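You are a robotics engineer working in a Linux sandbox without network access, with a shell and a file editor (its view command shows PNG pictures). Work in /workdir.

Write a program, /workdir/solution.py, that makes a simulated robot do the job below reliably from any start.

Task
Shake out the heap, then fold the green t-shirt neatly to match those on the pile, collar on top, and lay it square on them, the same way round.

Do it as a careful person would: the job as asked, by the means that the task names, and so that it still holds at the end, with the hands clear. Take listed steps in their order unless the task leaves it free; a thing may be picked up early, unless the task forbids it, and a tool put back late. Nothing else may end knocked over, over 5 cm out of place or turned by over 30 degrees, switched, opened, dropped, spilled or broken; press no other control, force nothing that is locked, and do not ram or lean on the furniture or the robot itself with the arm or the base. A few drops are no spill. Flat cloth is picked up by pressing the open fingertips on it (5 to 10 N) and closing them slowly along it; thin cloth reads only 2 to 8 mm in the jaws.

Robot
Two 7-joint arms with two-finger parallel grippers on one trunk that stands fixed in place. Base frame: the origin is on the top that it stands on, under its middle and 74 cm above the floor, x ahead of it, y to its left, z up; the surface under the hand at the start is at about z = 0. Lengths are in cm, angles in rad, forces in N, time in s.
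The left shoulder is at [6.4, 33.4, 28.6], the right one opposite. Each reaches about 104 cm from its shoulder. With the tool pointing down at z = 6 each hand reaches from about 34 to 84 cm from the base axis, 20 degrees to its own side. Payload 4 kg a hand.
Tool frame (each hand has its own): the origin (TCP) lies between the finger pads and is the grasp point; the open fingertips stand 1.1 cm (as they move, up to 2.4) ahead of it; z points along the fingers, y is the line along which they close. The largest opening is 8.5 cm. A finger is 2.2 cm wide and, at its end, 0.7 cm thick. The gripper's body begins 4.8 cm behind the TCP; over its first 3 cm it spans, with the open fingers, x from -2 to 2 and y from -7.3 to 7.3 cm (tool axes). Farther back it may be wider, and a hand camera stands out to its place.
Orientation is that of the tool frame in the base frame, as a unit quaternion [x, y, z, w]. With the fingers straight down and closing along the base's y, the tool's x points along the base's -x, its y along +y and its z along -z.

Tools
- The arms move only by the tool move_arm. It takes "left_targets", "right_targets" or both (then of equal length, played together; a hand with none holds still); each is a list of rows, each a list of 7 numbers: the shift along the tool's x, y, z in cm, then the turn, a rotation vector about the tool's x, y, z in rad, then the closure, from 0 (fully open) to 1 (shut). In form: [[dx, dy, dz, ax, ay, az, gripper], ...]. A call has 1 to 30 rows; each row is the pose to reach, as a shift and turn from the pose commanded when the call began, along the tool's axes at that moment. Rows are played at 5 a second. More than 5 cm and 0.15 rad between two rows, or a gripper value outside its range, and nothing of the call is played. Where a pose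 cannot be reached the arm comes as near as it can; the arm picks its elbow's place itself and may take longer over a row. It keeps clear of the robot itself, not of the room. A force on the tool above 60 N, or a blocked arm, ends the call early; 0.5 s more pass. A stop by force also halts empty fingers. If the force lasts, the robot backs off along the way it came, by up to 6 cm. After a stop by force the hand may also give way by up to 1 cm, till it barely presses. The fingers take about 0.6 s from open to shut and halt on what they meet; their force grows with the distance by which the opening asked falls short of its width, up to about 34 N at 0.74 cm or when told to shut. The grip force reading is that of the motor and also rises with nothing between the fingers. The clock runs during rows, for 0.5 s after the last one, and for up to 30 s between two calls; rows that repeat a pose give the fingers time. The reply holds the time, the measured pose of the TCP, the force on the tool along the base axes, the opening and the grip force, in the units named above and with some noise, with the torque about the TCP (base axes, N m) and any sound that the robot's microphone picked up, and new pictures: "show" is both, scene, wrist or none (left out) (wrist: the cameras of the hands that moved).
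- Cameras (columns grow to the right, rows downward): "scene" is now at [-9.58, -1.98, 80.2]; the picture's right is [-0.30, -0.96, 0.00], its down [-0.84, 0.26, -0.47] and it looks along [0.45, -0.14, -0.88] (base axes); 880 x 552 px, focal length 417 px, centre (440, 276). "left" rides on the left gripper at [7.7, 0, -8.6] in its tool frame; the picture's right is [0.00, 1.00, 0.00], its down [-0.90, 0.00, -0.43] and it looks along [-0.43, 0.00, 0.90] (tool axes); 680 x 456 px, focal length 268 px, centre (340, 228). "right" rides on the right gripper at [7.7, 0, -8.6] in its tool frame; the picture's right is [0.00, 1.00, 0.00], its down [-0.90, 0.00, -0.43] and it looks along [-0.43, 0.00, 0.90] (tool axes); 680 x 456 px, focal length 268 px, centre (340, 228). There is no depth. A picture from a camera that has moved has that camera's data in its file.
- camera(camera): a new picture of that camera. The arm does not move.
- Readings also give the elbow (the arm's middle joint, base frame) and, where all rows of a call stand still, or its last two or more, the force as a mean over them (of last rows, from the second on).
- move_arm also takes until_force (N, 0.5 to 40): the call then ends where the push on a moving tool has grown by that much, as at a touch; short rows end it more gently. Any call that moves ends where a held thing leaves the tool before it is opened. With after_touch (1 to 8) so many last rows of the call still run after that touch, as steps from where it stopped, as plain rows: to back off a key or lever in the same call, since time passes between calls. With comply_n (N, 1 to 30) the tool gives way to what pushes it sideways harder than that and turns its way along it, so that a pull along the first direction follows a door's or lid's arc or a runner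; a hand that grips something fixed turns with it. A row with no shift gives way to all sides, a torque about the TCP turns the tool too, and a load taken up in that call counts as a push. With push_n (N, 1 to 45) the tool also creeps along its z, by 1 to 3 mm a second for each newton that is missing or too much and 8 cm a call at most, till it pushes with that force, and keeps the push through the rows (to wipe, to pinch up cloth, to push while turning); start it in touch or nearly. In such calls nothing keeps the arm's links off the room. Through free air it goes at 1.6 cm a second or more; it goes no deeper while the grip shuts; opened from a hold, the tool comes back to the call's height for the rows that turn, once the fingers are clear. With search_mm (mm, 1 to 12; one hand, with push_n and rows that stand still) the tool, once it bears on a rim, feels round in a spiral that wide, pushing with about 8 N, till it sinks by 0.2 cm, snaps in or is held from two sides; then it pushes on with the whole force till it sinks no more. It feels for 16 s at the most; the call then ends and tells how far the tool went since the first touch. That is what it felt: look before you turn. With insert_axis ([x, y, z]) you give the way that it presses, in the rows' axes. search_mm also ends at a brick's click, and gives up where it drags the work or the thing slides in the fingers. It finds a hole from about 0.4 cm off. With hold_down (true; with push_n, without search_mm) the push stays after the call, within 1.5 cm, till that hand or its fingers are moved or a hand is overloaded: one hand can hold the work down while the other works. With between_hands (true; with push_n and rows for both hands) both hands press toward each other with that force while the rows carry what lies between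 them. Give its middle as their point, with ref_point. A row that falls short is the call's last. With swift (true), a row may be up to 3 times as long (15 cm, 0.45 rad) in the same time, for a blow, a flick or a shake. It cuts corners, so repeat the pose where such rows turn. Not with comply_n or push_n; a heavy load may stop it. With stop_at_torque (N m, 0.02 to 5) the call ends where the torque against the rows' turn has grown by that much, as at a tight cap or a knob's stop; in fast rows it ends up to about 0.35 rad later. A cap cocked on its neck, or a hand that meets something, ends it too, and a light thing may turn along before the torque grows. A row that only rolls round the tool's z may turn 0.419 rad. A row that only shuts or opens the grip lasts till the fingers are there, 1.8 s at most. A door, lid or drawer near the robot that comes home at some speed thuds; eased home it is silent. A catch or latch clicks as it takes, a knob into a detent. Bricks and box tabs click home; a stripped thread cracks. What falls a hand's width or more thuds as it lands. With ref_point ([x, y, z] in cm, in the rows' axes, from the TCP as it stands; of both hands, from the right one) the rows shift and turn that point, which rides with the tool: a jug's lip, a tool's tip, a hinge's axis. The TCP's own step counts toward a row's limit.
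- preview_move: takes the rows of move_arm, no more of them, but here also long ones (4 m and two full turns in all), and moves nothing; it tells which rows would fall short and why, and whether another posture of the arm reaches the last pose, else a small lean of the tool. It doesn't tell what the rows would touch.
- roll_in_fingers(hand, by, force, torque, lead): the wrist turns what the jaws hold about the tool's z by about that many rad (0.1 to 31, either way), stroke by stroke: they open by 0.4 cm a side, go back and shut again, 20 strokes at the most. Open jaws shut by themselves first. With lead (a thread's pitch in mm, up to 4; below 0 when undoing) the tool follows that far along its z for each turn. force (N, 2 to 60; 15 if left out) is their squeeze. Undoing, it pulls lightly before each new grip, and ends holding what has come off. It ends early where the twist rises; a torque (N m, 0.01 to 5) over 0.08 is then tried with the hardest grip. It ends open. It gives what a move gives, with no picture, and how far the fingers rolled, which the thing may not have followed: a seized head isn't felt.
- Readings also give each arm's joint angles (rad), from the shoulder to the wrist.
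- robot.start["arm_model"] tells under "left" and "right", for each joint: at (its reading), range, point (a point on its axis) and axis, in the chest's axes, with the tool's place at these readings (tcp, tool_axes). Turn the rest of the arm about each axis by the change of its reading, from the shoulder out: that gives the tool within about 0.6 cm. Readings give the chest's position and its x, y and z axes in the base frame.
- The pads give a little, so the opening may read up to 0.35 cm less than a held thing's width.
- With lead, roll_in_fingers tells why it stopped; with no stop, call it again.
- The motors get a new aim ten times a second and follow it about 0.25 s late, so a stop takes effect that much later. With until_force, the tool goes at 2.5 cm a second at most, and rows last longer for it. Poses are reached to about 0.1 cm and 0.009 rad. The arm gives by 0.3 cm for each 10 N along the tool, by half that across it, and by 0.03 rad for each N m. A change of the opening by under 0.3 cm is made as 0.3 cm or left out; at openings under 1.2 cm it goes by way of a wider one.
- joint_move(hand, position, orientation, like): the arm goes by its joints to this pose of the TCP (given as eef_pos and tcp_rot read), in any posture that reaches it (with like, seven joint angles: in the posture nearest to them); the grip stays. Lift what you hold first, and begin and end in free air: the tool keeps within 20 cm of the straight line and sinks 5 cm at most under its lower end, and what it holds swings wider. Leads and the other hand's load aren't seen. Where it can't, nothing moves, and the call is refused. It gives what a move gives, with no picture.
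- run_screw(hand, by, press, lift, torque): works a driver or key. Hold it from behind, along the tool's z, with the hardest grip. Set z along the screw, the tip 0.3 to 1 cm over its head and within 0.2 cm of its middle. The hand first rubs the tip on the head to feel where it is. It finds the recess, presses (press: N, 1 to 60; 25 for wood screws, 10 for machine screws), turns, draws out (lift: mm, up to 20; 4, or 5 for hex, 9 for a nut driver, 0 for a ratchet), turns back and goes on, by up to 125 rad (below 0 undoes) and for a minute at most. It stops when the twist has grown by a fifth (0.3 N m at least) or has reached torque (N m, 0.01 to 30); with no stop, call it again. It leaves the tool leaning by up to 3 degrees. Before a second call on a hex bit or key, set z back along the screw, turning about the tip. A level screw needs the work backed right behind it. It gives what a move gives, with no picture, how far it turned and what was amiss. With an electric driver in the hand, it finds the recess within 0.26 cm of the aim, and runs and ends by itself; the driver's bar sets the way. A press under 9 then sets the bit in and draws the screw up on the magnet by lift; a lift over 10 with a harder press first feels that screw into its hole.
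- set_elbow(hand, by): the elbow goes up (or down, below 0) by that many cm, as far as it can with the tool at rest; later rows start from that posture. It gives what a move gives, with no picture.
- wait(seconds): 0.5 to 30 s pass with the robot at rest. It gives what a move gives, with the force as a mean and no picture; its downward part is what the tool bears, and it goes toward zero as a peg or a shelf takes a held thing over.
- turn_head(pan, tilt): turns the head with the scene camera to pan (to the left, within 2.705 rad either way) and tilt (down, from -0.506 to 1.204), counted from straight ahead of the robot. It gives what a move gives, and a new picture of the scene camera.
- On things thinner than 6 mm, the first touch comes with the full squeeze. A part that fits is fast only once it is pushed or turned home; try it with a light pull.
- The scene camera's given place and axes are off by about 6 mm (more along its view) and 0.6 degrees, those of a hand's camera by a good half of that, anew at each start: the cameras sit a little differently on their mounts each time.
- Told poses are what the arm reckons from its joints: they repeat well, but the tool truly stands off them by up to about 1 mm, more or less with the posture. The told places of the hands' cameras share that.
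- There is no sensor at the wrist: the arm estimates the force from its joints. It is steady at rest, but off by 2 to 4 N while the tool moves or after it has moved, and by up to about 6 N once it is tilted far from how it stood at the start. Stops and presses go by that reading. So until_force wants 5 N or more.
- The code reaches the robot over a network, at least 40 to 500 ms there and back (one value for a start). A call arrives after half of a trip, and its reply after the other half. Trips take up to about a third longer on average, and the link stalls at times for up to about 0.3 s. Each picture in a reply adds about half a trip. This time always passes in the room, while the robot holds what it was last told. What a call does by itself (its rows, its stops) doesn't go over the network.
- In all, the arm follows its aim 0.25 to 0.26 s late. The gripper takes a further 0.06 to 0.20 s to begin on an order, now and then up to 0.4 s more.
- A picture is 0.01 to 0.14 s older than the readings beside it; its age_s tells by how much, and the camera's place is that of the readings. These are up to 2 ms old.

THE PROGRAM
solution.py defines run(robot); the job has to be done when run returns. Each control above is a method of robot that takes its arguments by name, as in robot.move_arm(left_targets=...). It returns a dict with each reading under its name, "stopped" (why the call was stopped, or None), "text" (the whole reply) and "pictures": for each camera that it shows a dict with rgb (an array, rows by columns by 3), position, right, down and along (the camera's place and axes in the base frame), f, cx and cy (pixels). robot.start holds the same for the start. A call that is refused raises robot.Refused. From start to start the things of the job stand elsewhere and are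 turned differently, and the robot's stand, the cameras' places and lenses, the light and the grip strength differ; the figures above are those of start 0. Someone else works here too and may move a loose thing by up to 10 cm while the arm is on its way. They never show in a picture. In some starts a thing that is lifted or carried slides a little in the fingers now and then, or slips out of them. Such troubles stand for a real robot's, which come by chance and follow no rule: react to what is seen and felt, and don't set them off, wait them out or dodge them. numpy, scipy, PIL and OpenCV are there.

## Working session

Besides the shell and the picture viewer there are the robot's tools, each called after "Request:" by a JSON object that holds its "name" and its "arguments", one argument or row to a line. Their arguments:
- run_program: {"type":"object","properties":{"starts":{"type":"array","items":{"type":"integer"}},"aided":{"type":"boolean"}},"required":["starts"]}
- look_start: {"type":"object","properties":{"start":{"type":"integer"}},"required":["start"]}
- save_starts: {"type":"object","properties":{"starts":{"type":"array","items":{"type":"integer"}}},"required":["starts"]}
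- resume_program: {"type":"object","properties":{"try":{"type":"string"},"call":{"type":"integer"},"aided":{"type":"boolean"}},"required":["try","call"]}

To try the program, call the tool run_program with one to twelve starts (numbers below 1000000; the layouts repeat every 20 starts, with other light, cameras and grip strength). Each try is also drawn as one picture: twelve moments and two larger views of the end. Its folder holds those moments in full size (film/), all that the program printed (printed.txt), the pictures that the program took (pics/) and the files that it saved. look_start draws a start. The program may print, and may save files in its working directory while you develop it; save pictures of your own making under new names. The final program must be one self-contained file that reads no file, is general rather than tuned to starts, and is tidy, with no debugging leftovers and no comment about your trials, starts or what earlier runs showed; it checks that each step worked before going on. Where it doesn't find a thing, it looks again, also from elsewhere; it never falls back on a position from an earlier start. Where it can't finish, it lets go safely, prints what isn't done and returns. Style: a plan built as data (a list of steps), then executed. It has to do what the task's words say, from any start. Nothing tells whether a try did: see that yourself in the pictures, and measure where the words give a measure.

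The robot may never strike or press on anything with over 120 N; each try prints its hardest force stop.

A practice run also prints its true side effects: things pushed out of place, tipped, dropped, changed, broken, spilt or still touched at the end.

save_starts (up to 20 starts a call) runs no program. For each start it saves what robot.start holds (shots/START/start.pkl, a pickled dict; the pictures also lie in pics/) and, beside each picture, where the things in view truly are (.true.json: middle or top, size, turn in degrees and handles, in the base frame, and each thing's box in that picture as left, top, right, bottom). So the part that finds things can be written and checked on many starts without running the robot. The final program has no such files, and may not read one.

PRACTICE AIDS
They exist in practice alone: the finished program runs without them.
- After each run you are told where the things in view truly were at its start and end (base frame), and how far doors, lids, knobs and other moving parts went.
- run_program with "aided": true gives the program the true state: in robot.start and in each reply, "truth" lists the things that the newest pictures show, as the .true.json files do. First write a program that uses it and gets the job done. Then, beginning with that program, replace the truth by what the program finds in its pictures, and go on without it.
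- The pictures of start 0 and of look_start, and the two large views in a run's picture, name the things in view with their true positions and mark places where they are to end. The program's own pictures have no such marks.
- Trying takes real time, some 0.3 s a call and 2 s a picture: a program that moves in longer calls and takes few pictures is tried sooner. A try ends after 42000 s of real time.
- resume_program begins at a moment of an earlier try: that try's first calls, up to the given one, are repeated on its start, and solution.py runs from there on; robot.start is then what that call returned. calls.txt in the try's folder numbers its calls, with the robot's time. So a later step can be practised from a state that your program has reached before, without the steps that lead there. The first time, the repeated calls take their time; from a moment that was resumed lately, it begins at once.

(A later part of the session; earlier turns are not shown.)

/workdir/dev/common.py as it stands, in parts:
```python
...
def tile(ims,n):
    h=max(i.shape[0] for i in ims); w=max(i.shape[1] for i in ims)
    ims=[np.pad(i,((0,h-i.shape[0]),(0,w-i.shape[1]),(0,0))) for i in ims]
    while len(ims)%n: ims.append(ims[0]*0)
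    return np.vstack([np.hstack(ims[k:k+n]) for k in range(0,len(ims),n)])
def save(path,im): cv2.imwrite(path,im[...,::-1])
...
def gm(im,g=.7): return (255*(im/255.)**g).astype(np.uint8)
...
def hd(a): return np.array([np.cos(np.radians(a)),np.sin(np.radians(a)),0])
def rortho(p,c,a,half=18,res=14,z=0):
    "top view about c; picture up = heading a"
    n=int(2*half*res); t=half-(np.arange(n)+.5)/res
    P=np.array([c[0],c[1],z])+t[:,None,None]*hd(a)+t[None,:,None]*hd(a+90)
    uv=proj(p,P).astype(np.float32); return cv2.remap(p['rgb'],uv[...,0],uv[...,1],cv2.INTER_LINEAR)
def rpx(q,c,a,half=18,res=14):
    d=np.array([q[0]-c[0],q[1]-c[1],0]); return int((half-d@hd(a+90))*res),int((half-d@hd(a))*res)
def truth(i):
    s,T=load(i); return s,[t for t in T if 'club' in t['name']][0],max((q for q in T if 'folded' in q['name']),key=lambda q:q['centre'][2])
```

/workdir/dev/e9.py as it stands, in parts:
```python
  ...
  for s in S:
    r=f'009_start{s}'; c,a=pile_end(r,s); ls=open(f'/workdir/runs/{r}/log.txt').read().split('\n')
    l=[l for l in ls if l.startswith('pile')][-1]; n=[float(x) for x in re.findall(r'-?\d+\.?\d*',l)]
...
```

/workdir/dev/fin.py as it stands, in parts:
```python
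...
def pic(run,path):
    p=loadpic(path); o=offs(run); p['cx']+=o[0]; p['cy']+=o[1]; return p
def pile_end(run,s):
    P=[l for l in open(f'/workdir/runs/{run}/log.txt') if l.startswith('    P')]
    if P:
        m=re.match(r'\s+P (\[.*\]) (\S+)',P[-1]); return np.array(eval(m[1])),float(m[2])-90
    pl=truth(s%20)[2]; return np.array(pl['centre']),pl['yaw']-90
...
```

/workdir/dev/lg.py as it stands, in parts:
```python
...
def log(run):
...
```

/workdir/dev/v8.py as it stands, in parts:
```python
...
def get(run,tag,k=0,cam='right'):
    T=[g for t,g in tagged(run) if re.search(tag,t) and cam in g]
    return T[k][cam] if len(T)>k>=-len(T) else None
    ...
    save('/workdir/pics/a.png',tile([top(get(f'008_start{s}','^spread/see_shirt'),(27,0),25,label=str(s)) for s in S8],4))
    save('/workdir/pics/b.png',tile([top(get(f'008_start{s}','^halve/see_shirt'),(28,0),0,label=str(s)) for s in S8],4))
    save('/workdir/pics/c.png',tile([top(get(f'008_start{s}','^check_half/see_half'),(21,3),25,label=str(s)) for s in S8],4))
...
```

View /workdir/pics/a.png

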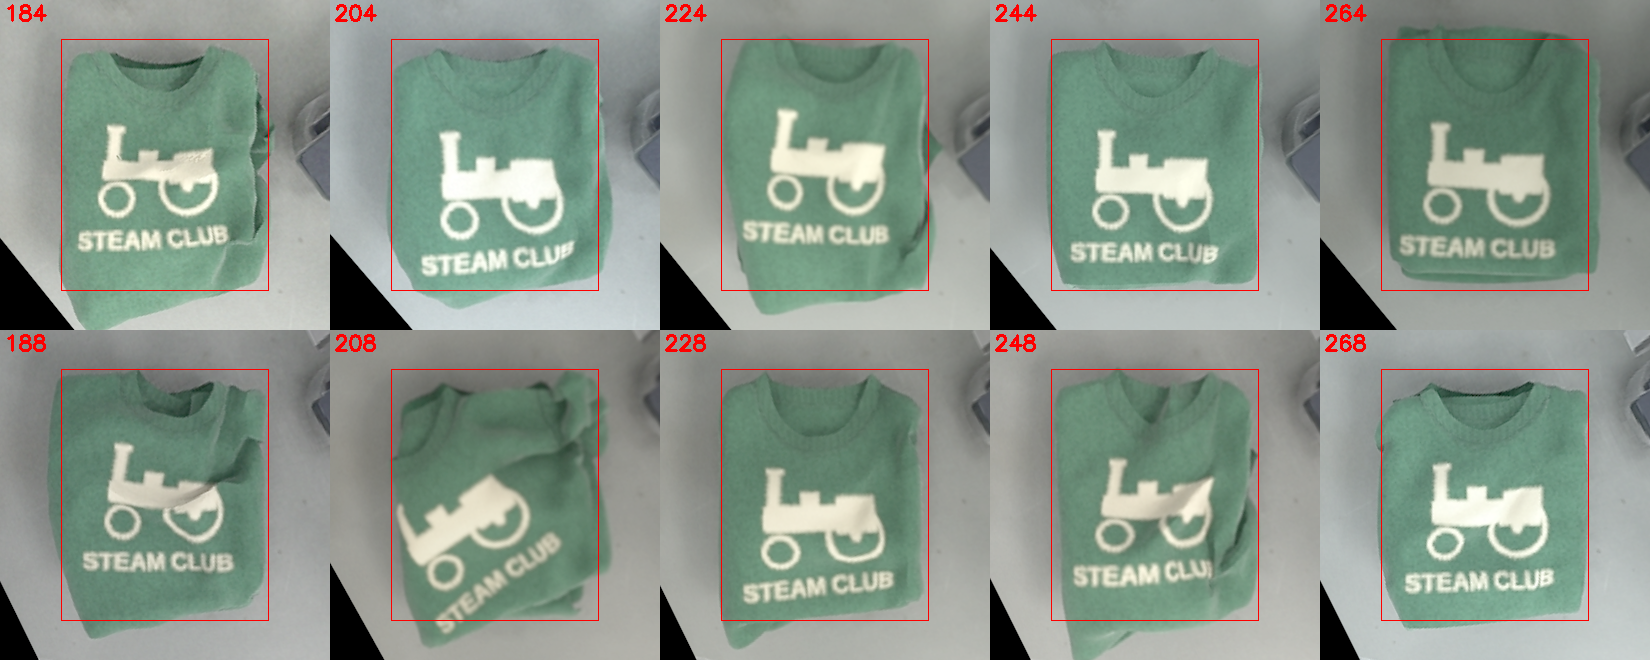

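```bash
cd /workdir/dev; cat fin.py; cat lg.py; cat common.py | head -80; cat ../runs/018_start184/log.txt | cut -c1-220 | sed -n 60,260p
```

```text
from lg import *
def offs(run):
    l=[l for l in open(f'/workdir/runs/{run}/log.txt') if l.startswith('pile') and l.rstrip().endswith(']')][-1]
    return np.array([float(x) for x in l[l.rindex('[')+1:l.rindex(']')].split()])
def pic(run,path):
    p=loadpic(path); o=offs(run); p['cx']+=o[0]; p['cy']+=o[1]; return p
def pile_end(run,s):
    P=[l for l in open(f'/workdir/runs/{run}/log.txt') if l.startswith('    P')]
    if P:
        m=re.match(r'\s+P (\[.*\]) (\S+)',P[-1]); return np.array(eval(m[1])),float(m[2])-90
    pl=truth(s%20)[2]; return np.array(pl['centre']),pl['yaw']-90
def final(pre,S,out='a',k=1,n=4,res=15):
    ims=[]
    for s in S:
        r=f'{pre}_start{s}'; c,a=pile_end(r,s); path=get(r,'^inspect',k)
        if not path: continue
        im=gm(rortho(pic(r,path),c,a+180,15,res,c[2]+2.6),.6)
        Q=[rpx(c+x*hd(a)+y*hd(a+90),c,a+180,15,res) for x,y in((11.05,8.85),(11.05,-8.85),(-10.9,-8.85),(-10.9,8.85))]
        cv2.polylines(im,[np.array(Q)],True,(255,0,0),1); cv2.putText(im,str(s),(4,20),0,.7,(255,0,0),2); ims.append(im)
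    save(f'/workdir/pics/{out}.png',tile(ims,n))
if __name__=='__main__':
    S=[0,1,2,3,5,6,7,9,10,11,15,19]
    final('009',S)
    save('/workdir/pics/b.png',tile([top(get(f'009_start{s}','^stack/see_shirt'),(21,3),25,24,9,label=str(s))[60:-50] for s in S],4))
    for s in S:
        print('==',s); os.system(rf"grep '^stretch\|^half-f\|^stack\|FAIL\|^shoulders' /workdir/runs/009_start{s}/log.txt | sed 's/Frame(origin=array//g; s/array//g' | cut -c1-250 | grep -v '^stack edge'")
        L=log(f'009_start{s}'); print('  G4 w',[(e['l']['w'],e['r']['w']) for e in L if e['tag'].startswith('stack') and 'l' in e and 'r' in e][:4],'open',max(e.get('open',0) for e in L))
from v8 import *
import ast
def log(run):
    out=[]
    for l in open(f'/workdir/runs/{run}/log.txt'):
        if l.startswith('#'): out.append(dict(tag=l.split()[1],name=l.split()[2],n=l.split()[0]))
        elif l.startswith('    T '):
            m=re.match(r'\s+T (\[.*?\]) (\[\[.*\]\]) (\[.*?\]) (.*)',l); out[-1].update(c=np.array(eval(m[1])),k=np.array(eval(m[2])),neck=np.array(eval(m[3])),open=float(m[4]))
        elif re.match(r'    [lr] p=',l):
            m=re.match(r'\s+(.) p=(\[.*?\]) F=(\[.*?\]) w=(\S+) g=(\S+) q=(\[.*\])',l); out[-1][m[1]]=dict(p=np.array(eval(m[2])),F=np.array(eval(m[3])),w=float(m[4]),g=float(m[5]),q=eval(m[6]))
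    return out
if __name__=='__main__':
  for s in S8:
    L=log(f'008_start{s}')
    print('==',s,open(f'/workdir/runs/008_start{s}/log.txt').readline()[8:].replace("'",''),end='')
    for tag in('shake_out','spread','halve'):
        P=[e for e in L if e['tag']==tag+'/pinch' and e['name']=='move_arm'][0]; R=[e for e in L if e['tag']==tag+'/release']; S=[e for e in L if e['tag']==tag+'/stretch'][0]; K=[e for e in L if e['tag']==tag+'/shake'][0]
        print(f"  {tag:9} w {P['l']['w']:.2f} {P['r']['w']:.2f} stretchF {np.round(S['l']['F'][:2]-S['r']['F'][:2],1)} hang: hem z {K['k'][:2,2]} neck {K['neck'][2]} open {R[0].get('open')} {R[1].get('open')}",end='')
        if tag=='halve':
            f=lambda p:np.round([(p-[17,1,0])@hd(25),(p-[17,1,0])@hd(115),p[2]],1)
            print(' hem',f(R[1]['k'][0]),f(R[1]['k'][1]),'neck',f(R[0]['neck']),f(R[1]['neck']),end='')
        print()
import pickle, json, numpy as np, cv2
def load(i):
    s=pickle.load(open(f'/workdir/shots/{i}/start.pkl','rb'))
    T={}
    for c in ['scene','left','right']:
        for t in json.load(open(f'/workdir/shots/{i}/pics/000_{c}.true.json'))['things']:
            T[(t['name'],tuple(t['centre']))]=t
    return s,list(T.values())
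def proj(p,P):
    d=np.asarray(P,float)-np.asarray(p['position'])
    z=d@np.asarray(p['along'])
    return np.stack([p['cx']+p['f']*(d@np.asarray(p['right']))/z,p['cy']+p['f']*(d@np.asarray(p['down']))/z],-1)
def unproj(p,uv,z=0):
    uv=np.asarray(uv,float)
    r=np.asarray(p['along'])+((uv[...,0:1]-p['cx'])*np.asarray(p['right'])+(uv[...,1:2]-p['cy'])*np.asarray(p['down']))/p['f']
    o=np.asarray(p['position'])
    return o+r*((z-o[2])/r[...,2:3])
def ortho(p,x0=-40,x1=80,y0=-80,y1=60,res=4,z=0,grid=True):
    xs=x1-(np.arange(int((x1-x0)*res))+.5)/res; ys=y1-(np.arange(int((y1-y0)*res))+.5)/res
    X,Y=np.meshgrid(xs,ys,indexing='ij')
    uv=proj(p,np.stack([X,Y,X*0+z],-1)).astype(np.float32)
    im=cv2.remap(p['rgb'],uv[...,0],uv[...,1],cv2.INTER_LINEAR)
    if grid:
        o=im.copy()
        for x in range(int(np.ceil(x0/10)*10),int(x1)+1,10):
            r=int((x1-x)*res); cv2.line(o,(0,r),(im.shape[1],r),(255,255,0) if x else (255,0,0),1); cv2.putText(im,str(x),(2,r-2),0,.35,(255,0,255),1);cv2.putText(o,str(x),(2,r-2),0,.35,(255,0,255),1)
        for y in range(int(np.ceil(y0/10)*10),int(y1)+1,10):
            c=int((y1-y)*res); cv2.line(o,(c,0),(c,im.shape[0]),(255,255,0) if y else (255,0,0),1); cv2.putText(im,str(y),(c+2,10),0,.35,(255,0,255),1);cv2.putText(o,str(y),(c+2,10),0,.35,(255,0,255),1)
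        im=cv2.addWeighted(im,.75,o,.25,0)
    return im
def loadpic(path):
    p=json.load(open(path[:-4]+'.json')); p={k:(np.array(v) if isinstance(v,list) else v) for k,v in p.items()}
    p['rgb']=cv2.imread(path)[...,::-1].copy(); return p
def tile(ims,n):
    h=max(i.shape[0] for i in ims); w=max(i.shape[1] for i in ims)
    ims=[np.pad(i,((0,h-i.shape[0]),(0,w-i.shape[1]),(0,0))) for i in ims]
    while len(ims)%n: ims.append(ims[0]*0)
    return np.vstack([np.hstack(ims[k:k+n]) for k in range(0,len(ims),n)])
def save(path,im): cv2.imwrite(path,im[...,::-1])
import glob
def gm(im,g=.7): return (255*(im/255.)**g).astype(np.uint8)
def pics(run,cam=''): return sorted(glob.glob(f'/workdir/runs/{run}/pics/*{cam}.png'))
def sheet(paths,n=3,k=1.,out='v',flip=()):
    ims=[]
    for i,p in enumerate(paths):
        im=gm(loadpic(p)['rgb'])
        if i in flip: im=im[::-1,::-1].copy()
        im=cv2.resize(im,None,fx=k*680/im.shape[1],fy=k*680/im.shape[1],interpolation=cv2.INTER_AREA)
        cv2.putText(im,p.split('/')[-3]+' '+p.split('/')[-1][:-4],(5,15),0,.5,(255,0,0),1); ims.append(im)
    save(f'/workdir/pics/{out}.png',tile(ims,n))
def crop(path,c,w,h=None,size=600,g=.6):
    p=loadpic(path); h=h or w
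    if len(c)==3: c=proj(p,c)
    im=cv2.getRectSubPix(p['rgb'],(int(w),int(h)),(float(c[0]),float(c[1])))
    return gm(cv2.resize(im,None,fx=size/w,fy=size/w,interpolation=cv2.INTER_CUBIC),g)
def hd(a): return np.array([np.cos(np.radians(a)),np.sin(np.radians(a)),0])
def rortho(p,c,a,half=18,res=14,z=0):
    "top view about c; picture up = heading a"
    n=int(2*half*res); t=half-(np.arange(n)+.5)/res
    P=np.array([c[0],c[1],z])+t[:,None,None]*hd(a)+t[None,:,None]*hd(a+90)
    uv=proj(p,P).astype(np.float32); return cv2.remap(p['rgb'],uv[...,0],uv[...,1],cv2.INTER_LINEAR)
def rpx(q,c,a,half=18,res=14):
    d=np.array([q[0]-c[0],q[1]-c[1],0]); return int((half-d@hd(a+90))*res),int((half-d@hd(a))*res)
def truth(i):
    s,T=load(i); return s,[t for t in T if 'club' in t['name']][0],max((q for q in T if 'folded' in q['name']),key=lambda q:q['centre'][2])
    P [16.3, -9.3, 5.2] 140.0
#17 shake_out/look/travel joint_move rows=0 t=48.2 real=150   
    r p=[30.02, -12.02, 38.41] F=[-0.7, -1.8, -0.4] w=8.52 g=0.0 q=[1.04, 0.0, 0.34, 1.61, -0.0, 1.53, -1.24]
    T [0.6, 15.9, 3.4] [[7.7, 19.5, 0.1], [1.5, 15.9, 0.1], [-7.5, 23.3, 0.1], [8.4, 10.8, 0.1]] [-8.4, 14.9, 0.8] 0.2
    P [16.3, -9.3, 5.2] 140.0
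#18 shake_out/look/travel joint_move rows=0 t=53.6 real=161   
    l p=[2.8, 14.76, 40.37] F=[-0.5, 1.1, -1.2] w=8.52 g=0.1 q=[1.67, -0.31, -0.04, 1.79, -0.01, 1.66, 0.03]
    T [0.6, 15.9, 3.4] [[7.7, 19.5, 0.1], [1.5, 15.9, 0.1], [-7.5, 23.3, 0.1], [8.4, 10.8, 0.1]] [-8.4, 14.9, 0.8] 0.2
    P [16.3, -9.3, 5.2] 140.0
#19 shake_out/look/travel joint_move rows=0 t=57.2 real=168   
    l p=[-20.04, 25.0, 38.39] F=[1.0, 0.7, -0.8] w=8.52 g=0.3 q=[2.74, -0.1, -0.09, 1.7, -0.0, 1.54, 0.48]
    T [0.6, 15.9, 3.4] [[7.7, 19.5, 0.1], [1.5, 15.9, 0.1], [-7.5, 23.3, 0.1], [8.4, 10.8, 0.1]] [-8.4, 14.9, 0.8] 0.2
    P [16.3, -9.3, 5.2] 140.0
#20 shake_out/look/look_down/travel joint_move rows=0 t=60.6 real=175   
    r p=[-0.15, 10.28, 38.48] F=[2.2, -2.1, 0.2] w=8.52 g=0.0 q=[1.67, 0.21, -0.09, 1.38, 0.06, 1.43, -0.34]
    T [0.6, 15.9, 3.4] [[7.7, 19.5, 0.1], [1.5, 15.9, 0.1], [-7.5, 23.3, 0.1], [8.4, 10.8, 0.1]] [-8.4, 14.9, 0.8] 0.2
    P [16.3, -9.3, 5.2] 140.0
#21 shake_out/look/look_down camera rows= t=None real=176 PIC 
    T [0.6, 15.9, 3.4] [[7.7, 19.5, 0.1], [1.5, 15.9, 0.1], [-7.5, 23.3, 0.1], [8.4, 10.8, 0.1]] [-8.4, 14.9, 0.8] 0.2
    P [16.3, -9.3, 5.2] 140.0
G1 Pose(tip=array([-7.89, 22.91,  0.  ]), yaw=158.5815061571122, lean=array([19.55, -7.67,  0.  ]))
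G1 Pose(tip=array([ 9.34, 10.73,  0.  ]), yaw=-22.96940809116589, lean=array([-7.37,  3.12, -0.  ]))
set_on Pose(tip=array([-7.89, 22.91,  0.29]), yaw=158.5815061571122, lean=array([19.55, -7.67,  0.  ])) 14.7
set_on Pose(tip=array([ 9.34, 10.73,  0.05]), yaw=-22.96940809116589, lean=array([-7.37,  3.12,  0.  ])) 1.9
#22 shake_out/pinch/travel joint_move rows=0 t=66.7 real=194   
    r p=[12.35, 9.44, 23.24] F=[0.8, -1.9, 1.5] w=8.52 g=0.0 q=[1.33, 0.34, 0.02, 1.7, -0.17, 1.08, -1.64]
    T [0.6, 15.9, 3.4] [[7.7, 19.5, 0.1], [1.5, 15.9, 0.1], [-7.5, 23.3, 0.1], [8.4, 10.8, 0.1]] [-8.4, 14.9, 0.8] 0.2
    P [16.3, -9.3, 5.2] 140.0
#23 shake_out/pinch/travel joint_move rows=0 t=68.4 real=199   
    l p=[-15.72, 25.99, 22.1] F=[-0.5, 3.2, -2.1] w=8.52 g=0.0 q=[2.95, 0.18, -0.11, 2.05, 0.19, 1.26, 0.36]
    T [0.6, 15.9, 3.4] [[7.7, 19.5, 0.1], [1.5, 15.9, 0.1], [-7.5, 23.3, 0.1], [8.4, 10.8, 0.1]] [-8.4, 14.9, 0.8] 0.2
    P [16.3, -9.3, 5.2] 140.0
#24 shake_out/pinch move_arm rows=2 t=70.0 real=204   
    l p=[-13.0, 24.88, 14.68] F=[-0.7, 2.9, -1.9] w=3.2 g=0.0 q=[2.7, 0.3, -0.35, 2.24, 0.3, 0.99, 0.24] 
    r p=[11.32, 9.87, 15.26] F=[0.9, -2.2, 0.6] w=3.25 g=0.2 q=[1.33, 0.46, -0.02, 1.83, -0.17, 0.84, -1.63]
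    T [0.6, 15.9, 3.4] [[7.7, 19.5, 0.1], [1.5, 15.9, 0.1], [-7.5, 23.3, 0.1], [8.4, 10.8, 0.1]] [-8.4, 14.9, 0.8] 0.2
    P [16.3, -9.3, 5.2] 140.0
#25 shake_out/pinch move_arm rows=10 t=78.8 real=721   
    l p=[-8.73, 23.18, 5.58] F=[-0.6, 2.5, -3.2] w=0.32 g=10.9 q=[2.76, 0.52, -0.21, 2.46, 0.59, 0.56, -0.0] 
    r p=[9.69, 10.59, 5.45] F=[-0.5, -0.8, -1.1] w=0.41 g=9.5 q=[1.36, 0.64, -0.04, 1.91, -0.21, 0.57, -1.62]
    T [0.6, 15.9, 3.6] [[7.7, 19.5, 0.2], [1.5, 15.9, 0.1], [-7.3, 22.6, 3.4], [8.4, 11.1, 3.4]] [-8.4, 14.8, 0.9] 0.19
    P [16.3, -9.3, 5.2] 140.0
#26 shake_out move_arm rows=9 t=81.3 real=968   
    l p=[-16.48, 22.94, 39.96] F=[-0.1, 1.5, -1.8] w=0.32 g=11.0 q=[2.45, -0.16, -0.21, 1.7, -0.04, 1.6, 0.68] 
    r p=[23.78, 15.21, 40.02] F=[0.4, -1.9, 0.4] w=0.41 g=9.9 q=[1.23, 0.5, 0.03, 0.89, -0.01, 1.74, -1.4]
    T [5.8, 19.0, 27.8] [[22.0, 17.9, 10.0], [-8.1, 20.7, 8.8], [-15.8, 22.9, 37.4], [22.7, 15.4, 37.8]] [4.5, 18.5, 25.0] 0.16
    P [16.3, -9.3, 5.2] 140.0
#27 shake_out/stretch move_arm rows=6 t=83.5 real=1149   
    l p=[-19.34, 23.55, 40.01] F=[2.9, 0.8, -1.1] w=0.32 g=10.4 q=[2.47, -0.1, -0.27, 1.65, -0.03, 1.59, 0.6] 
    r p=[26.61, 14.86, 39.94] F=[-2.9, 0.4, 0.0] w=0.36 g=9.6 q=[1.18, 0.53, 0.04, 0.85, -0.02, 1.77, -1.34]
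    T [5.8, 19.1, 29.8] [[20.3, 17.2, 11.7], [-7.4, 24.0, 11.7], [-18.6, 23.5, 37.4], [25.5, 15.0, 37.7]] [3.7, 17.8, 27.6] 0.16
    P [16.3, -9.3, 5.2] 140.0
stretch 23.40 of 23.40
#28 shake_out/shake move_arm rows=8 t=86.3 real=1365   
    l p=[-19.26, 23.56, 41.84] F=[3.7, 0.9, -1.8] w=0.32 g=10.8 q=[2.44, -0.1, -0.29, 1.59, -0.03, 1.64, 0.59] 
    r p=[26.66, 14.69, 42.01] F=[-2.4, -0.4, -0.1] w=0.36 g=9.5 q=[1.17, 0.54, 0.03, 0.76, -0.02, 1.84, -1.34]
    T [5.9, 19.0, 31.8] [[20.4, 16.9, 13.7], [-7.3, 23.7, 13.5], [-18.5, 23.4, 39.2], [25.6, 14.9, 39.8]] [3.8, 17.6, 29.5] 0.16
#29 shake_out/lay move_arm rows=10 t=89.1 real=1576   
    l p=[-17.74, 14.03, 11.14] F=[-1.5, 1.7, -0.6] w=0.32 g=11.2 q=[2.34, 0.33, -0.15, 2.24, 0.09, 0.58, 0.78] 
    r p=[21.71, 6.52, 10.98] F=[1.0, -3.3, 1.0] w=0.36 g=9.7 q=[1.2, 0.53, 0.0, 1.86, 0.01, 0.75, -1.38]
    T [4.0, 11.4, 2.8] [[20.5, 17.1, 0.2], [-8.5, 22.9, 1.2], [-17.1, 13.9, 8.5], [20.7, 6.7, 8.7]] [1.5, 7.5, 1.5] 0.34
    P [16.3, -9.3, 5.2] 140.0
#30 shake_out/lay move_arm rows=7 t=91.4 real=1700   
    l p=[-17.53, 14.1, 26.04] F=[-0.8, 1.5, -0.3] w=3.49 g=0.1 q=[2.25, 0.05, -0.22, 1.97, 0.01, 1.12, 0.86] 
    r p=[21.53, 6.54, 26.08] F=[2.4, -2.4, -0.9] w=3.49 g=0.0 q=[1.19, 0.32, -0.0, 1.63, 0.0, 1.19, -1.39]
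    T [4.3, 11.8, 1.6] [[20.5, 17.1, 0.2], [-8.5, 22.9, 1.2], [-18.6, 13.8, 0.7], [23.8, 9.1, 1.8]] [1.6, 7.5, 1.5] 0.36
    P [16.3, -9.3, 5.2] 140.0
#31 spread/look/travel joint_move rows=0 t=93.5 real=1709   
    l p=[-20.04, 25.02, 38.43] F=[-1.6, 1.1, -0.6] w=3.52 g=0.0 q=[2.66, -0.1, -0.16, 1.7, -0.01, 1.54, 0.5]
    T [4.3, 11.8, 1.6] [[20.5, 17.1, 0.2], [-8.5, 22.9, 1.2], [-18.6, 13.8, 0.7], [23.8, 9.1, 1.8]] [1.6, 7.5, 1.5] 0.36
    P [16.3, -9.3, 5.2] 140.0
#32 spread/look/look_down/travel joint_move rows=0 t=97.4 real=1719   
    r p=[1.95, 10.81, 38.43] F=[1.8, -1.2, 0.1] w=3.49 g=0.1 q=[1.69, 0.21, 0.0, 1.39, 0.04, 1.42, -0.32]
    T [4.3, 11.8, 1.6] [[20.5, 17.1, 0.2], [-8.5, 22.9, 1.2], [-18.6, 13.8, 0.7], [23.8, 9.1, 1.8]] [1.6, 7.5, 1.5] 0.36
    P [16.3, -9.3, 5.2] 140.0
#33 spread/look/look_down camera rows= t=None real=1722 PIC 
    T [4.3, 11.8, 1.6] [[20.5, 17.1, 0.2], [-8.5, 22.9, 1.2], [-18.6, 13.8, 0.7], [23.8, 9.1, 1.8]] [1.6, 7.5, 1.5] 0.36
    P [16.3, -9.3, 5.2] 140.0
edge (Frame(origin=array([ 5.63, 21.1 ,  0.4 ]), angle=80.19699612651816), 0.37247417989121107)
set_on Pose(tip=array([-7.17, 19.32,  0.3 ]), yaw=170.19699612651817, lean=array([15.77, -2.72,  0.  ])) 10.5
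set_on Pose(tip=array([19.99, 14.13,  0.  ]), yaw=-9.803003873481842, lean=array([0., 0., 0.])) 4.0
#34 spread/pinch/travel joint_move rows=0 t=101.9 real=1732   
    r p=[19.99, 14.11, 23.42] F=[2.6, -0.9, 2.4] w=3.49 g=0.1 q=[1.28, 0.49, 0.0, 1.45, 0.0, 1.2, -1.45]
    T [4.3, 11.8, 1.6] [[20.5, 17.1, 0.2], [-8.5, 22.9, 1.2], [-18.6, 13.8, 0.7], [23.8, 9.1, 1.8]] [1.6, 7.5, 1.5] 0.36
    P [16.3, -9.3, 5.2] 140.0
#35 spread/pinch/travel joint_move rows=0 t=103.8 real=1736   
    l p=[-13.5, 20.46, 22.74] F=[-0.6, 1.8, -1.1] w=3.52 g=0.0 q=[2.68, 0.1, -0.09, 2.07, 0.16, 1.21, 0.47]
    T [4.3, 11.8, 1.6] [[20.5, 17.1, 0.2], [-8.5, 22.9, 1.2], [-18.6, 13.8, 0.7], [23.8, 9.1, 1.8]] [1.6, 7.5, 1.5] 0.36
    P [16.3, -9.3, 5.2] 140.0
#36 spread/pinch move_arm rows=2 t=105.4 real=1744   
    l p=[-11.37, 19.97, 15.14] F=[-1.1, 1.3, -1.0] w=3.2 g=0.1 q=[2.63, 0.22, -0.1, 2.26, 0.22, 0.9, 0.42] 
    r p=[19.99, 14.15, 15.35] F=[0.0, 0.1, 0.7] w=3.16 g=0.1 q=[1.28, 0.58, 0.0, 1.58, 0.0, 0.98, -1.45]
    T [4.3, 11.8, 1.6] [[20.5, 17.1, 0.2], [-8.5, 22.9, 1.2], [-18.6, 13.8, 0.7], [23.8, 9.1, 1.8]] [1.6, 7.5, 1.5] 0.36
    P [16.3, -9.3, 5.2] 140.0
#37 spread/pinch move_arm rows=10 t=113.9 real=2079   
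    l p=[-7.87, 19.39, 5.66] F=[0.0, 2.0, -2.7] w=0.36 g=30.5 q=[2.64, 0.47, 0.0, 2.47, 0.39, 0.46, 0.3] 
    r p=[20.0, 14.09, 5.43] F=[-0.2, -0.3, 1.0] w=0.24 g=6.6 q=[1.28, 0.73, 0.0, 1.68, -0.0, 0.72, -1.44]
    T [4.2, 12.8, 1.9] [[21.1, 15.9, 1.7], [-8.3, 21.5, 1.5], [-18.2, 15.8, 0.9], [23.6, 10.2, 1.8]] [1.2, 8.7, 1.4] 0.32
    P [16.3, -9.3, 5.2] 140.0
#38 spread move_arm rows=10 t=117.1 real=2175   
    l p=[-13.02, 20.04, 45.43] F=[-1.0, 0.7, -1.4] w=0.36 g=31.0 q=[2.18, -0.19, -0.26, 1.54, -0.04, 1.78, 0.89] 
    r p=[13.52, 14.85, 45.37] F=[1.7, -4.2, 3.2] w=0.24 g=5.9 q=[1.41, 0.46, -0.02, 0.78, 0.01, 1.9, -1.61]
    T [-1.8, 17.8, 24.5] [[14.6, 16.6, 41.5], [-14.4, 22.3, 41.7], [-18.2, 17.2, 14.4], [17.3, 15.4, 13.2]] [-4.3, 18.8, 5.2] 0.17
#39 spread/stretch move_arm rows=3 t=119.0 real=2218  stopped in row 3 (right hand): the force on the tool changed by as much as was asked; the commanded pose now lies on the row's line, as far along as the tool got 
    l p=[-14.33, 19.98, 45.33] F=[0.4, 0.5, -1.4] w=0.36 g=30.5 q=[2.19, -0.16, -0.29, 1.52, -0.05, 1.77, 0.84] 
    r p=[14.87, 14.54, 45.38] F=[-2.4, -2.7, 1.2] w=0.24 g=7.0 q=[1.38, 0.46, -0.02, 0.78, 0.0, 1.91, -1.57]
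    T [-1.7, 17.0, 24.9] [[15.2, 16.2, 41.1], [-15.4, 22.6, 42.0], [-15.5, 14.2, 14.6], [17.5, 16.2, 13.4]] [-4.3, 17.5, 5.4] 0.14
stretch 14.35 of 14.83
#40 spread/shake move_arm rows=8 t=121.4 real=2280   
    l p=[-13.82, 19.99, 46.43] F=[0.2, 1.2, -0.5] w=0.36 g=30.8 q=[2.19, -0.17, -0.27, 1.49, -0.05, 1.81, 0.86] 
    r p=[14.3, 14.52, 46.52] F=[0.1, -1.9, 0.3] w=0.24 g=7.0 q=[1.39, 0.46, -0.02, 0.75, 0.01, 1.93, -1.59]
    T [-1.7, 17.0, 25.7] [[14.9, 16.4, 42.3], [-15.1, 22.5, 42.9], [-15.8, 14.4, 15.6], [17.1, 16.2, 14.3]] [-4.3, 17.6, 6.3] 0.14
#41 spread/lay move_arm rows=14 t=126.2 real=2413   
    l p=[-12.44, 28.15, 9.36] F=[-1.1, 1.8, -1.3] w=0.36 g=30.9 q=[2.51, 0.3, -0.44, 2.48, 0.24, 0.53, 0.17] 
    r p=[16.0, 22.94, 9.29] F=[-1.0, -1.9, 0.7] w=0.24 g=6.9 q=[1.38, 0.81, -0.03, 1.34, 0.03, 0.99, -1.61]
    T [-0.6, 20.7, 1.6] [[16.5, 24.8, 5.1], [-13.4, 30.6, 5.5], [-16.4, 15.3, 2.0], [18.1, 10.5, 1.0]] [-6.8, 7.6, 0.2] 0.52
    P [16.3, -9.3, 5.2] 140.0
#42 spread/lay move_arm rows=7 t=128.3 real=2472   
    l p=[-12.26, 28.37, 24.47] F=[-0.8, 0.2, -0.5] w=3.55 g=0.1 q=[2.33, -0.24, -0.42, 2.25, -0.11, 1.11, 0.64] 
    r p=[15.99, 22.87, 24.44] F=[-0.7, -2.3, -0.3] w=3.52 g=0.2 q=[1.38, 0.66, -0.03, 1.11, 0.02, 1.36, -1.59]
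    T [-0.7, 20.7, 1.0] [[15.0, 25.9, 1.6], [-13.7, 30.0, 2.3], [-16.4, 15.3, 2.0], [18.1, 10.5, 1.0]] [-6.8, 7.6, 0.2] 0.52
    P [16.3, -9.3, 5.2] 140.0
#43 spread move_arm rows=4 t=130.6 real=2532   
    l p=[-14.23, 18.04, 36.33] F=[-0.2, 1.3, -1.8] w=3.55 g=0.0 q=[2.21, -0.14, -0.24, 1.8, -0.04, 1.48, 0.88] 
    r p=[13.96, 12.69, 36.4] F=[1.2, -1.8, 0.4] w=3.52 g=0.1 q=[1.37, 0.36, -0.04, 1.23, 0.02, 1.55, -1.6]
    T [-0.7, 20.7, 1.0] [[15.0, 25.9, 1.6], [-13.7, 30.0, 2.3], [-16.4, 15.3, 2.0], [18.1, 10.5, 1.0]] [-6.8, 7.6, 0.2] 0.52
    P [16.3, -9.3, 5.2] 140.0
#44 halve/see_shirt/look/travel joint_move rows=0 t=132.7 real=2584   
    l p=[-20.03, 25.01, 38.36] F=[-0.4, 0.3, -0.4] w=3.55 g=0.1 q=[2.74, -0.1, -0.09, 1.7, -0.0, 1.54, 0.48]
    T [-0.7, 20.7, 1.0] [[15.0, 25.9, 1.6], [-13.7, 30.0, 2.3], [-16.4, 15.3, 2.0], [18.1, 10.5, 1.0]] [-6.8, 7.6, 0.2] 0.52
    P [16.3, -9.3, 5.2] 140.0
#45 halve/see_shirt/look/look_down/travel joint_move rows=0 t=138.1 real=2709   
    r p=[-0.16, 13.74, 38.51] F=[3.0, -0.5, 0.0] w=3.55 g=0.1 q=[1.72, 0.29, -0.0, 1.28, 0.04, 1.46, -0.32]
    T [-0.7, 20.7, 1.0] [[15.0, 25.9, 1.6], [-13.7, 30.0, 2.3], [-16.4, 15.3, 2.0], [18.1, 10.5, 1.0]] [-6.8, 7.6, 0.2] 0.52
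    P [16.3, -9.3, 5.2] 140.0
#46 halve/see_shirt/look/look_down camera rows= t=None real=2716 PIC 
    T [-0.7, 20.7, 1.0] [[15.0, 25.9, 1.6], [-13.7, 30.0, 2.3], [-16.4, 15.3, 2.0], [18.1, 10.5, 1.0]] [-6.8, 7.6, 0.2] 0.52
    P [16.3, -9.3, 5.2] 140.0
pile is Block(frame=Frame(origin=array([16.36, -9.18,  6.33]), angle=51.0), length=21.39782474941093, width=17.497898798661048)
print Frame(origin=array([-3.37, 14.51,  0.4 ]), angle=67.15265315704653)
shoulders {'left': array([-16.78,  14.01,   0.4 ]), 'right': array([5.42, 5.81, 0.4 ])} 23.7
set_on Pose(tip=array([-15.89,  16.13,   0.  ]), yaw=-22.84734684295347, lean=array([0., 0., 0.])) 7.1
set_on Pose(tip=array([6.31, 7.93, 0.  ]), yaw=157.15265315704653, lean=array([0., 0., 0.])) -0.6
#47 halve/pinch/travel joint_move rows=0 t=143.5 real=2839   
    r p=[6.33, 7.92, 23.43] F=[1.5, -0.5, 1.2] w=3.52 g=0.0 q=[1.52, 0.31, -0.05, 1.73, 0.02, 1.1, 1.17]
    T [-0.7, 20.7, 1.0] [[15.0, 25.9, 1.6], [-13.7, 30.0, 2.3], [-16.4, 15.3, 2.0], [18.1, 10.5, 1.0]] [-6.8, 7.6, 0.2] 0.52
    P [16.3, -9.3, 5.2] 140.0
#48 halve/pinch/travel joint_move rows=0 t=151.8 real=3090   
    l p=[-15.92, 16.2, 23.42] F=[0.0, 1.4, -1.4] w=3.55 g=0.0 q=[2.34, 0.02, -0.15, 2.09, 0.01, 1.03, -2.09]
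    T [-0.7, 20.7, 1.0] [[15.0, 25.9, 1.6], [-13.7, 30.0, 2.3], [-16.4, 15.3, 2.0], [18.1, 10.5, 1.0]] [-6.8, 7.6, 0.2] 0.52
    P [16.3, -9.3, 5.2] 140.0
#49 halve/pinch move_arm rows=2 t=153.4 real=3134   
    l p=[-15.84, 16.17, 15.35] F=[0.1, 1.5, 0.1] w=3.25 g=0.1 q=[2.32, 0.18, -0.17, 2.26, 0.04, 0.72, -2.13] 
    r p=[6.3, 7.91, 15.36] F=[0.6, -1.0, -0.1] w=3.25 g=0.1 q=[1.51, 0.42, -0.06, 1.86, 0.04, 0.85, 1.15]
    T [-0.7, 20.7, 1.0] [[15.0, 25.9, 1.6], [-13.7, 30.0, 2.3], [-16.4, 15.3, 2.0], [18.1, 10.5, 1.0]] [-6.8, 7.6, 0.2] 0.52
    P [16.3, -9.3, 5.2] 140.0
#50 halve/pinch move_arm rows=10 t=161.9 real=3519   
    l p=[-15.88, 16.09, 5.44] F=[-0.7, 1.6, -1.3] w=0.41 g=30.6 q=[2.4, 0.46, -0.09, 2.39, 0.14, 0.3, -2.23] 
    r p=[6.19, 7.96, 5.41] F=[1.7, -0.7, -0.1] w=0.27 g=4.9 q=[1.52, 0.61, -0.05, 1.97, 0.04, 0.56, 1.14]
    T [-0.9, 19.9, 1.3] [[15.0, 24.2, 1.6], [-13.8, 29.5, 2.2], [-15.8, 15.9, 3.9], [17.5, 9.0, 0.9]] [-6.1, 7.9, 2.1] 0.48
    P [16.3, -9.3, 5.2] 140.0
#51 halve move_arm rows=19 t=166.9 real=3672   
    l p=[12.21, 2.54, 50.75] F=[-0.9, 2.2, -0.7] w=0.41 g=30.8 q=[2.03, 0.02, 0.7, 1.19, -0.01, 1.93, -0.66] 
    r p=[30.15, -12.06, 50.87] F=[1.3, 0.5, 0.4] w=0.27 g=5.0 q=[0.92, 0.05, 0.22, 1.15, -0.01, 1.93, 1.76]
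    T [21.8, -5.6, 33.6] [[35.7, -10.3, 12.2], [9.9, 4.6, 14.9], [12.3, 2.4, 49.2], [37.1, -14.3, 40.1]] [19.2, -7.5, 45.2] 0.2
#52 halve/stretch move_arm rows=3 t=168.3 real=3714   
    l p=[11.19, 3.35, 50.69] F=[0.3, 1.1, -1.2] w=0.41 g=30.9 q=[2.05, 0.0, 0.67, 1.21, -0.0, 1.93, -0.7] 
    r p=[31.23, -12.78, 50.7] F=[-0.7, -0.4, -0.7] w=0.27 g=5.2 q=[0.89, 0.07, 0.24, 1.14, -0.01, 1.94, 1.81]
    T [22.1, -5.1, 33.8] [[36.1, -10.2, 12.1], [10.7, 5.1, 14.8], [11.3, 3.2, 49.1], [37.4, -14.6, 39.5]] [19.8, -6.7, 48.2] 0.2
stretch 12.83 of 12.83
#53 halve/shake move_arm rows=8 t=170.7 real=3775   
    l p=[11.25, 3.33, 50.78] F=[0.0, 1.5, -0.5] w=0.41 g=30.5 q=[1.96, 0.0, 0.58, 1.21, -0.0, 1.93, -0.7] 
    r p=[31.13, -12.85, 50.78] F=[-0.3, -1.6, -0.1] w=0.27 g=4.4 q=[0.85, 0.06, 0.21, 1.15, -0.02, 1.93, 1.81]
    T [22.0, -5.1, 33.8] [[36.1, -10.1, 12.0], [10.8, 5.7, 14.8], [11.4, 3.2, 49.3], [37.4, -14.4, 39.5]] [19.8, -6.8, 48.2] 0.21
#54 halve/lay move_arm rows=27 t=178.0 real=4056   
    l p=[9.04, -6.49, 9.28] F=[0.6, 1.5, -0.3] w=0.41 g=30.1 q=[0.91, 0.78, 0.14, 2.44, -1.73, 1.06, 1.64] 
    r p=[28.15, -22.05, 9.27] F=[1.9, -0.5, 1.5] w=0.27 g=5.0 q=[0.88, 0.91, 0.14, 1.75, 0.2, 1.42, 1.59]
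    T [21.6, -11.5, 5.8] [[28.1, -22.7, 0.4], [5.9, -6.9, 5.7], [8.4, -7.6, 8.4], [33.3, -24.9, 0.9]] [16.0, -18.3, 8.7] 0.38
    P [16.3, -9.3, 5.2] 140.0
#55 halve/lay move_arm rows=7 t=180.9 real=4142   
    l p=[8.98, -6.34, 24.3] F=[1.0, 2.4, -2.0] w=3.49 g=0.1 q=[0.96, 0.27, 0.19, 2.35, -1.34, 1.05, 0.95] 
    r p=[28.09, -21.95, 24.32] F=[0.8, 0.1, 0.0] w=3.49 g=0.0 q=[0.89, 0.62, 0.16, 1.69, 0.23, 1.76, 1.68]
    T [21.4, -11.4, 5.5] [[28.1, -22.7, 0.4], [6.0, -6.8, 5.5], [6.7, -8.5, 8.9], [33.1, -25.1, 1.7]] [15.1, -18.7, 7.4] 0.41
    P [16.3, -9.3, 5.2] 140.0
#56 measure_half/look/travel joint_move rows=0 t=185.7 real=4157   
    l p=[34.03, 34.03, 38.36] F=[-0.2, 0.8, -0.9] w=3.49 g=0.0 q=[0.04, -0.08, 0.08, 1.69, 0.0, 1.53, 0.74]
    T [21.4, -11.4, 5.5] [[28.1, -22.7, 0.4], [6.0, -6.8, 5.5], [6.7, -8.5, 8.9], [33.1, -25.1, 1.7]] [15.1, -18.7, 7.4] 0.41
    P [16.3, -9.3, 5.2] 140.0
#57 measure_half/look/look_down/travel joint_move rows=0 t=196.0 real=4182   
    r p=[9.91, -8.6, 38.47] F=[1.9, -1.6, 0.6] w=3.49 g=0.0 q=[1.48, -0.08, -0.06, 1.7, 0.11, 1.64, -1.58]
    T [21.4, -11.4, 5.5] [[28.1, -22.7, 0.4], [6.0, -6.8, 5.5], [6.7, -8.5, 8.9], [33.1, -25.1, 1.7]] [15.1, -18.7, 7.4] 0.41
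    P [16.3, -9.3, 5.2] 140.0
#58 measure_half/look/look_down camera rows= t=None real=4184 PIC 
    T [21.4, -11.4, 5.5] [[28.1, -22.7, 0.4], [6.0, -6.8, 5.5], [6.7, -8.5, 8.9], [33.1, -25.1, 1.7]] [15.1, -18.7, 7.4] 0.41
    P [16.3, -9.3, 5.2] 140.0
print Frame(origin=array([ 19.15, -14.05,   7.13]), angle=44.0)
edge (Frame(origin=array([24.84, -0.99,  7.13]), angle=53.50073203761107), 0.9776116248031257)
set_on Pose(tip=array([12.28, -9.59,  6.3 ]), yaw=48.750366018805536, lean=array([3.  , 0.63, 0.  ])) -0.2
set_on Pose(tip=array([20.85,  0.18,  6.46]), yaw=48.750366018805536, lean=array([ -9.59, -10.94,   0.  ])) 0.1
#59 take_side/pinch/travel joint_move rows=0 t=200.1 real=4194   
    r p=[11.1, -9.6, 29.63] F=[-0.1, -1.6, 3.2] w=3.49 g=0.0 q=[1.44, -0.08, 0.02, 1.97, 0.05, 1.33, -0.57]
```

```bash
cd /workdir/dev; cat v8.py | head -40; cat > v18.py <<'EOF'
from fin import *
import sys
pre=sys.argv[1]; S=[int(x) for x in sys.argv[2:]]
A=[];B=[]
for s in S:
    r=f'{pre}_start{s}'
    p=pic(r,get(r,'^halve/see_shirt'))
    im=gm(rortho(p,(0,18),79+180,24,7,0.4),.6)
    for l in open(f'/workdir/runs/{r}/log.txt'):
        if l.startswith('shoulders'):
            P=re.findall(r'array\((\[.*?\])\)',l)
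    for q in P: cv2.circle(im,rpx(eval(q),(0,18),79+180,24,7),4,(255,0,0),1)
    cv2.putText(im,str(s),(4,20),0,.7,(255,0,0),2); A.append(im[:300])
    c,a=pile_end(r,s); pl=truth(s%20)[2]; c=np.array(pl['centre']); a=pl['yaw']-90
    p=pic(r,get(r,'^measure_half'))
    im=gm(rortho(p,c-4*hd(a+90),a+180,24,7,7.1),.6)
    Q=[rpx(c+x*hd(a)+y*hd(a+90),c-4*hd(a+90),a+180,24,7) for x,y in((11.45,9.45),(11.45,-9.45),(-11.45,-9.45),(-11.45,9.45))]
    cv2.polylines(im,[np.array(Q)],True,(255,0,0),1); cv2.putText(im,str(s),(4,20),0,.7,(255,0,0),2); B.append(im[40:300])
save('/workdir/pics/a.png',tile(A,5)); save('/workdir/pics/b.png',tile(B,5))
EOF
python3 v18.py 018 184 204 224 244 264 188 208 228 248 268
```

```text
from common import *
import re,sys,os
def tagged(run):
    "[(tag, {cam: path})] in order"
    P=pics(run); G={}
    for p in P:
        b=os.path.basename(p); G.setdefault(int(b[:3]),{})[b[4:-4]]=p
    G=[G[k] for k in sorted(G) if k]
    L=[l.split() for l in open(f'/workdir/runs/{run}/log.txt') if l.startswith('#')]
    out=[]
    for l in L:
        tag,name=l[1],l[2]
        if 'REFUSED' in l: continue
        has=name in('turn_head','camera') or (name=='move_arm' and ('PIC' in l or (run<'009' and (tag.split('/')[-1] in('pinch','shake','release','stack')))))
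        if has and G: out.append((tag+':'+name,G.pop(0)))
    return out
def get(run,tag,k=0,cam='right'):
    T=[g for t,g in tagged(run) if re.search(tag,t) and cam in g]
    return T[k][cam] if len(T)>k>=-len(T) else None
def top(path,c,a,half=26,res=8,z=.4,label=''):
    im=gm(rortho(loadpic(path),c,a,half,res,z),.6) if path else np.zeros((int(2*half*res),)*2+(3,),np.uint8)
    cv2.putText(im,label,(4,14),0,.5,(255,0,0),1); return im
S8=[0,1,2,3,6,7,11,13,14,15,16,19]
if __name__=='__main__':
    save('/workdir/pics/a.png',tile([top(get(f'008_start{s}','^spread/see_shirt'),(27,0),25,label=str(s)) for s in S8],4))
    save('/workdir/pics/b.png',tile([top(get(f'008_start{s}','^halve/see_shirt'),(28,0),0,label=str(s)) for s in S8],4))
    save('/workdir/pics/c.png',tile([top(get(f'008_start{s}','^check_half/see_half'),(21,3),25,label=str(s)) for s in S8],4))
    save('/workdir/pics/d.png',tile([top(get(f'008_start{s}','^stack/see_half'),(21,3),25,label=str(s)) for s in S8],4))
```

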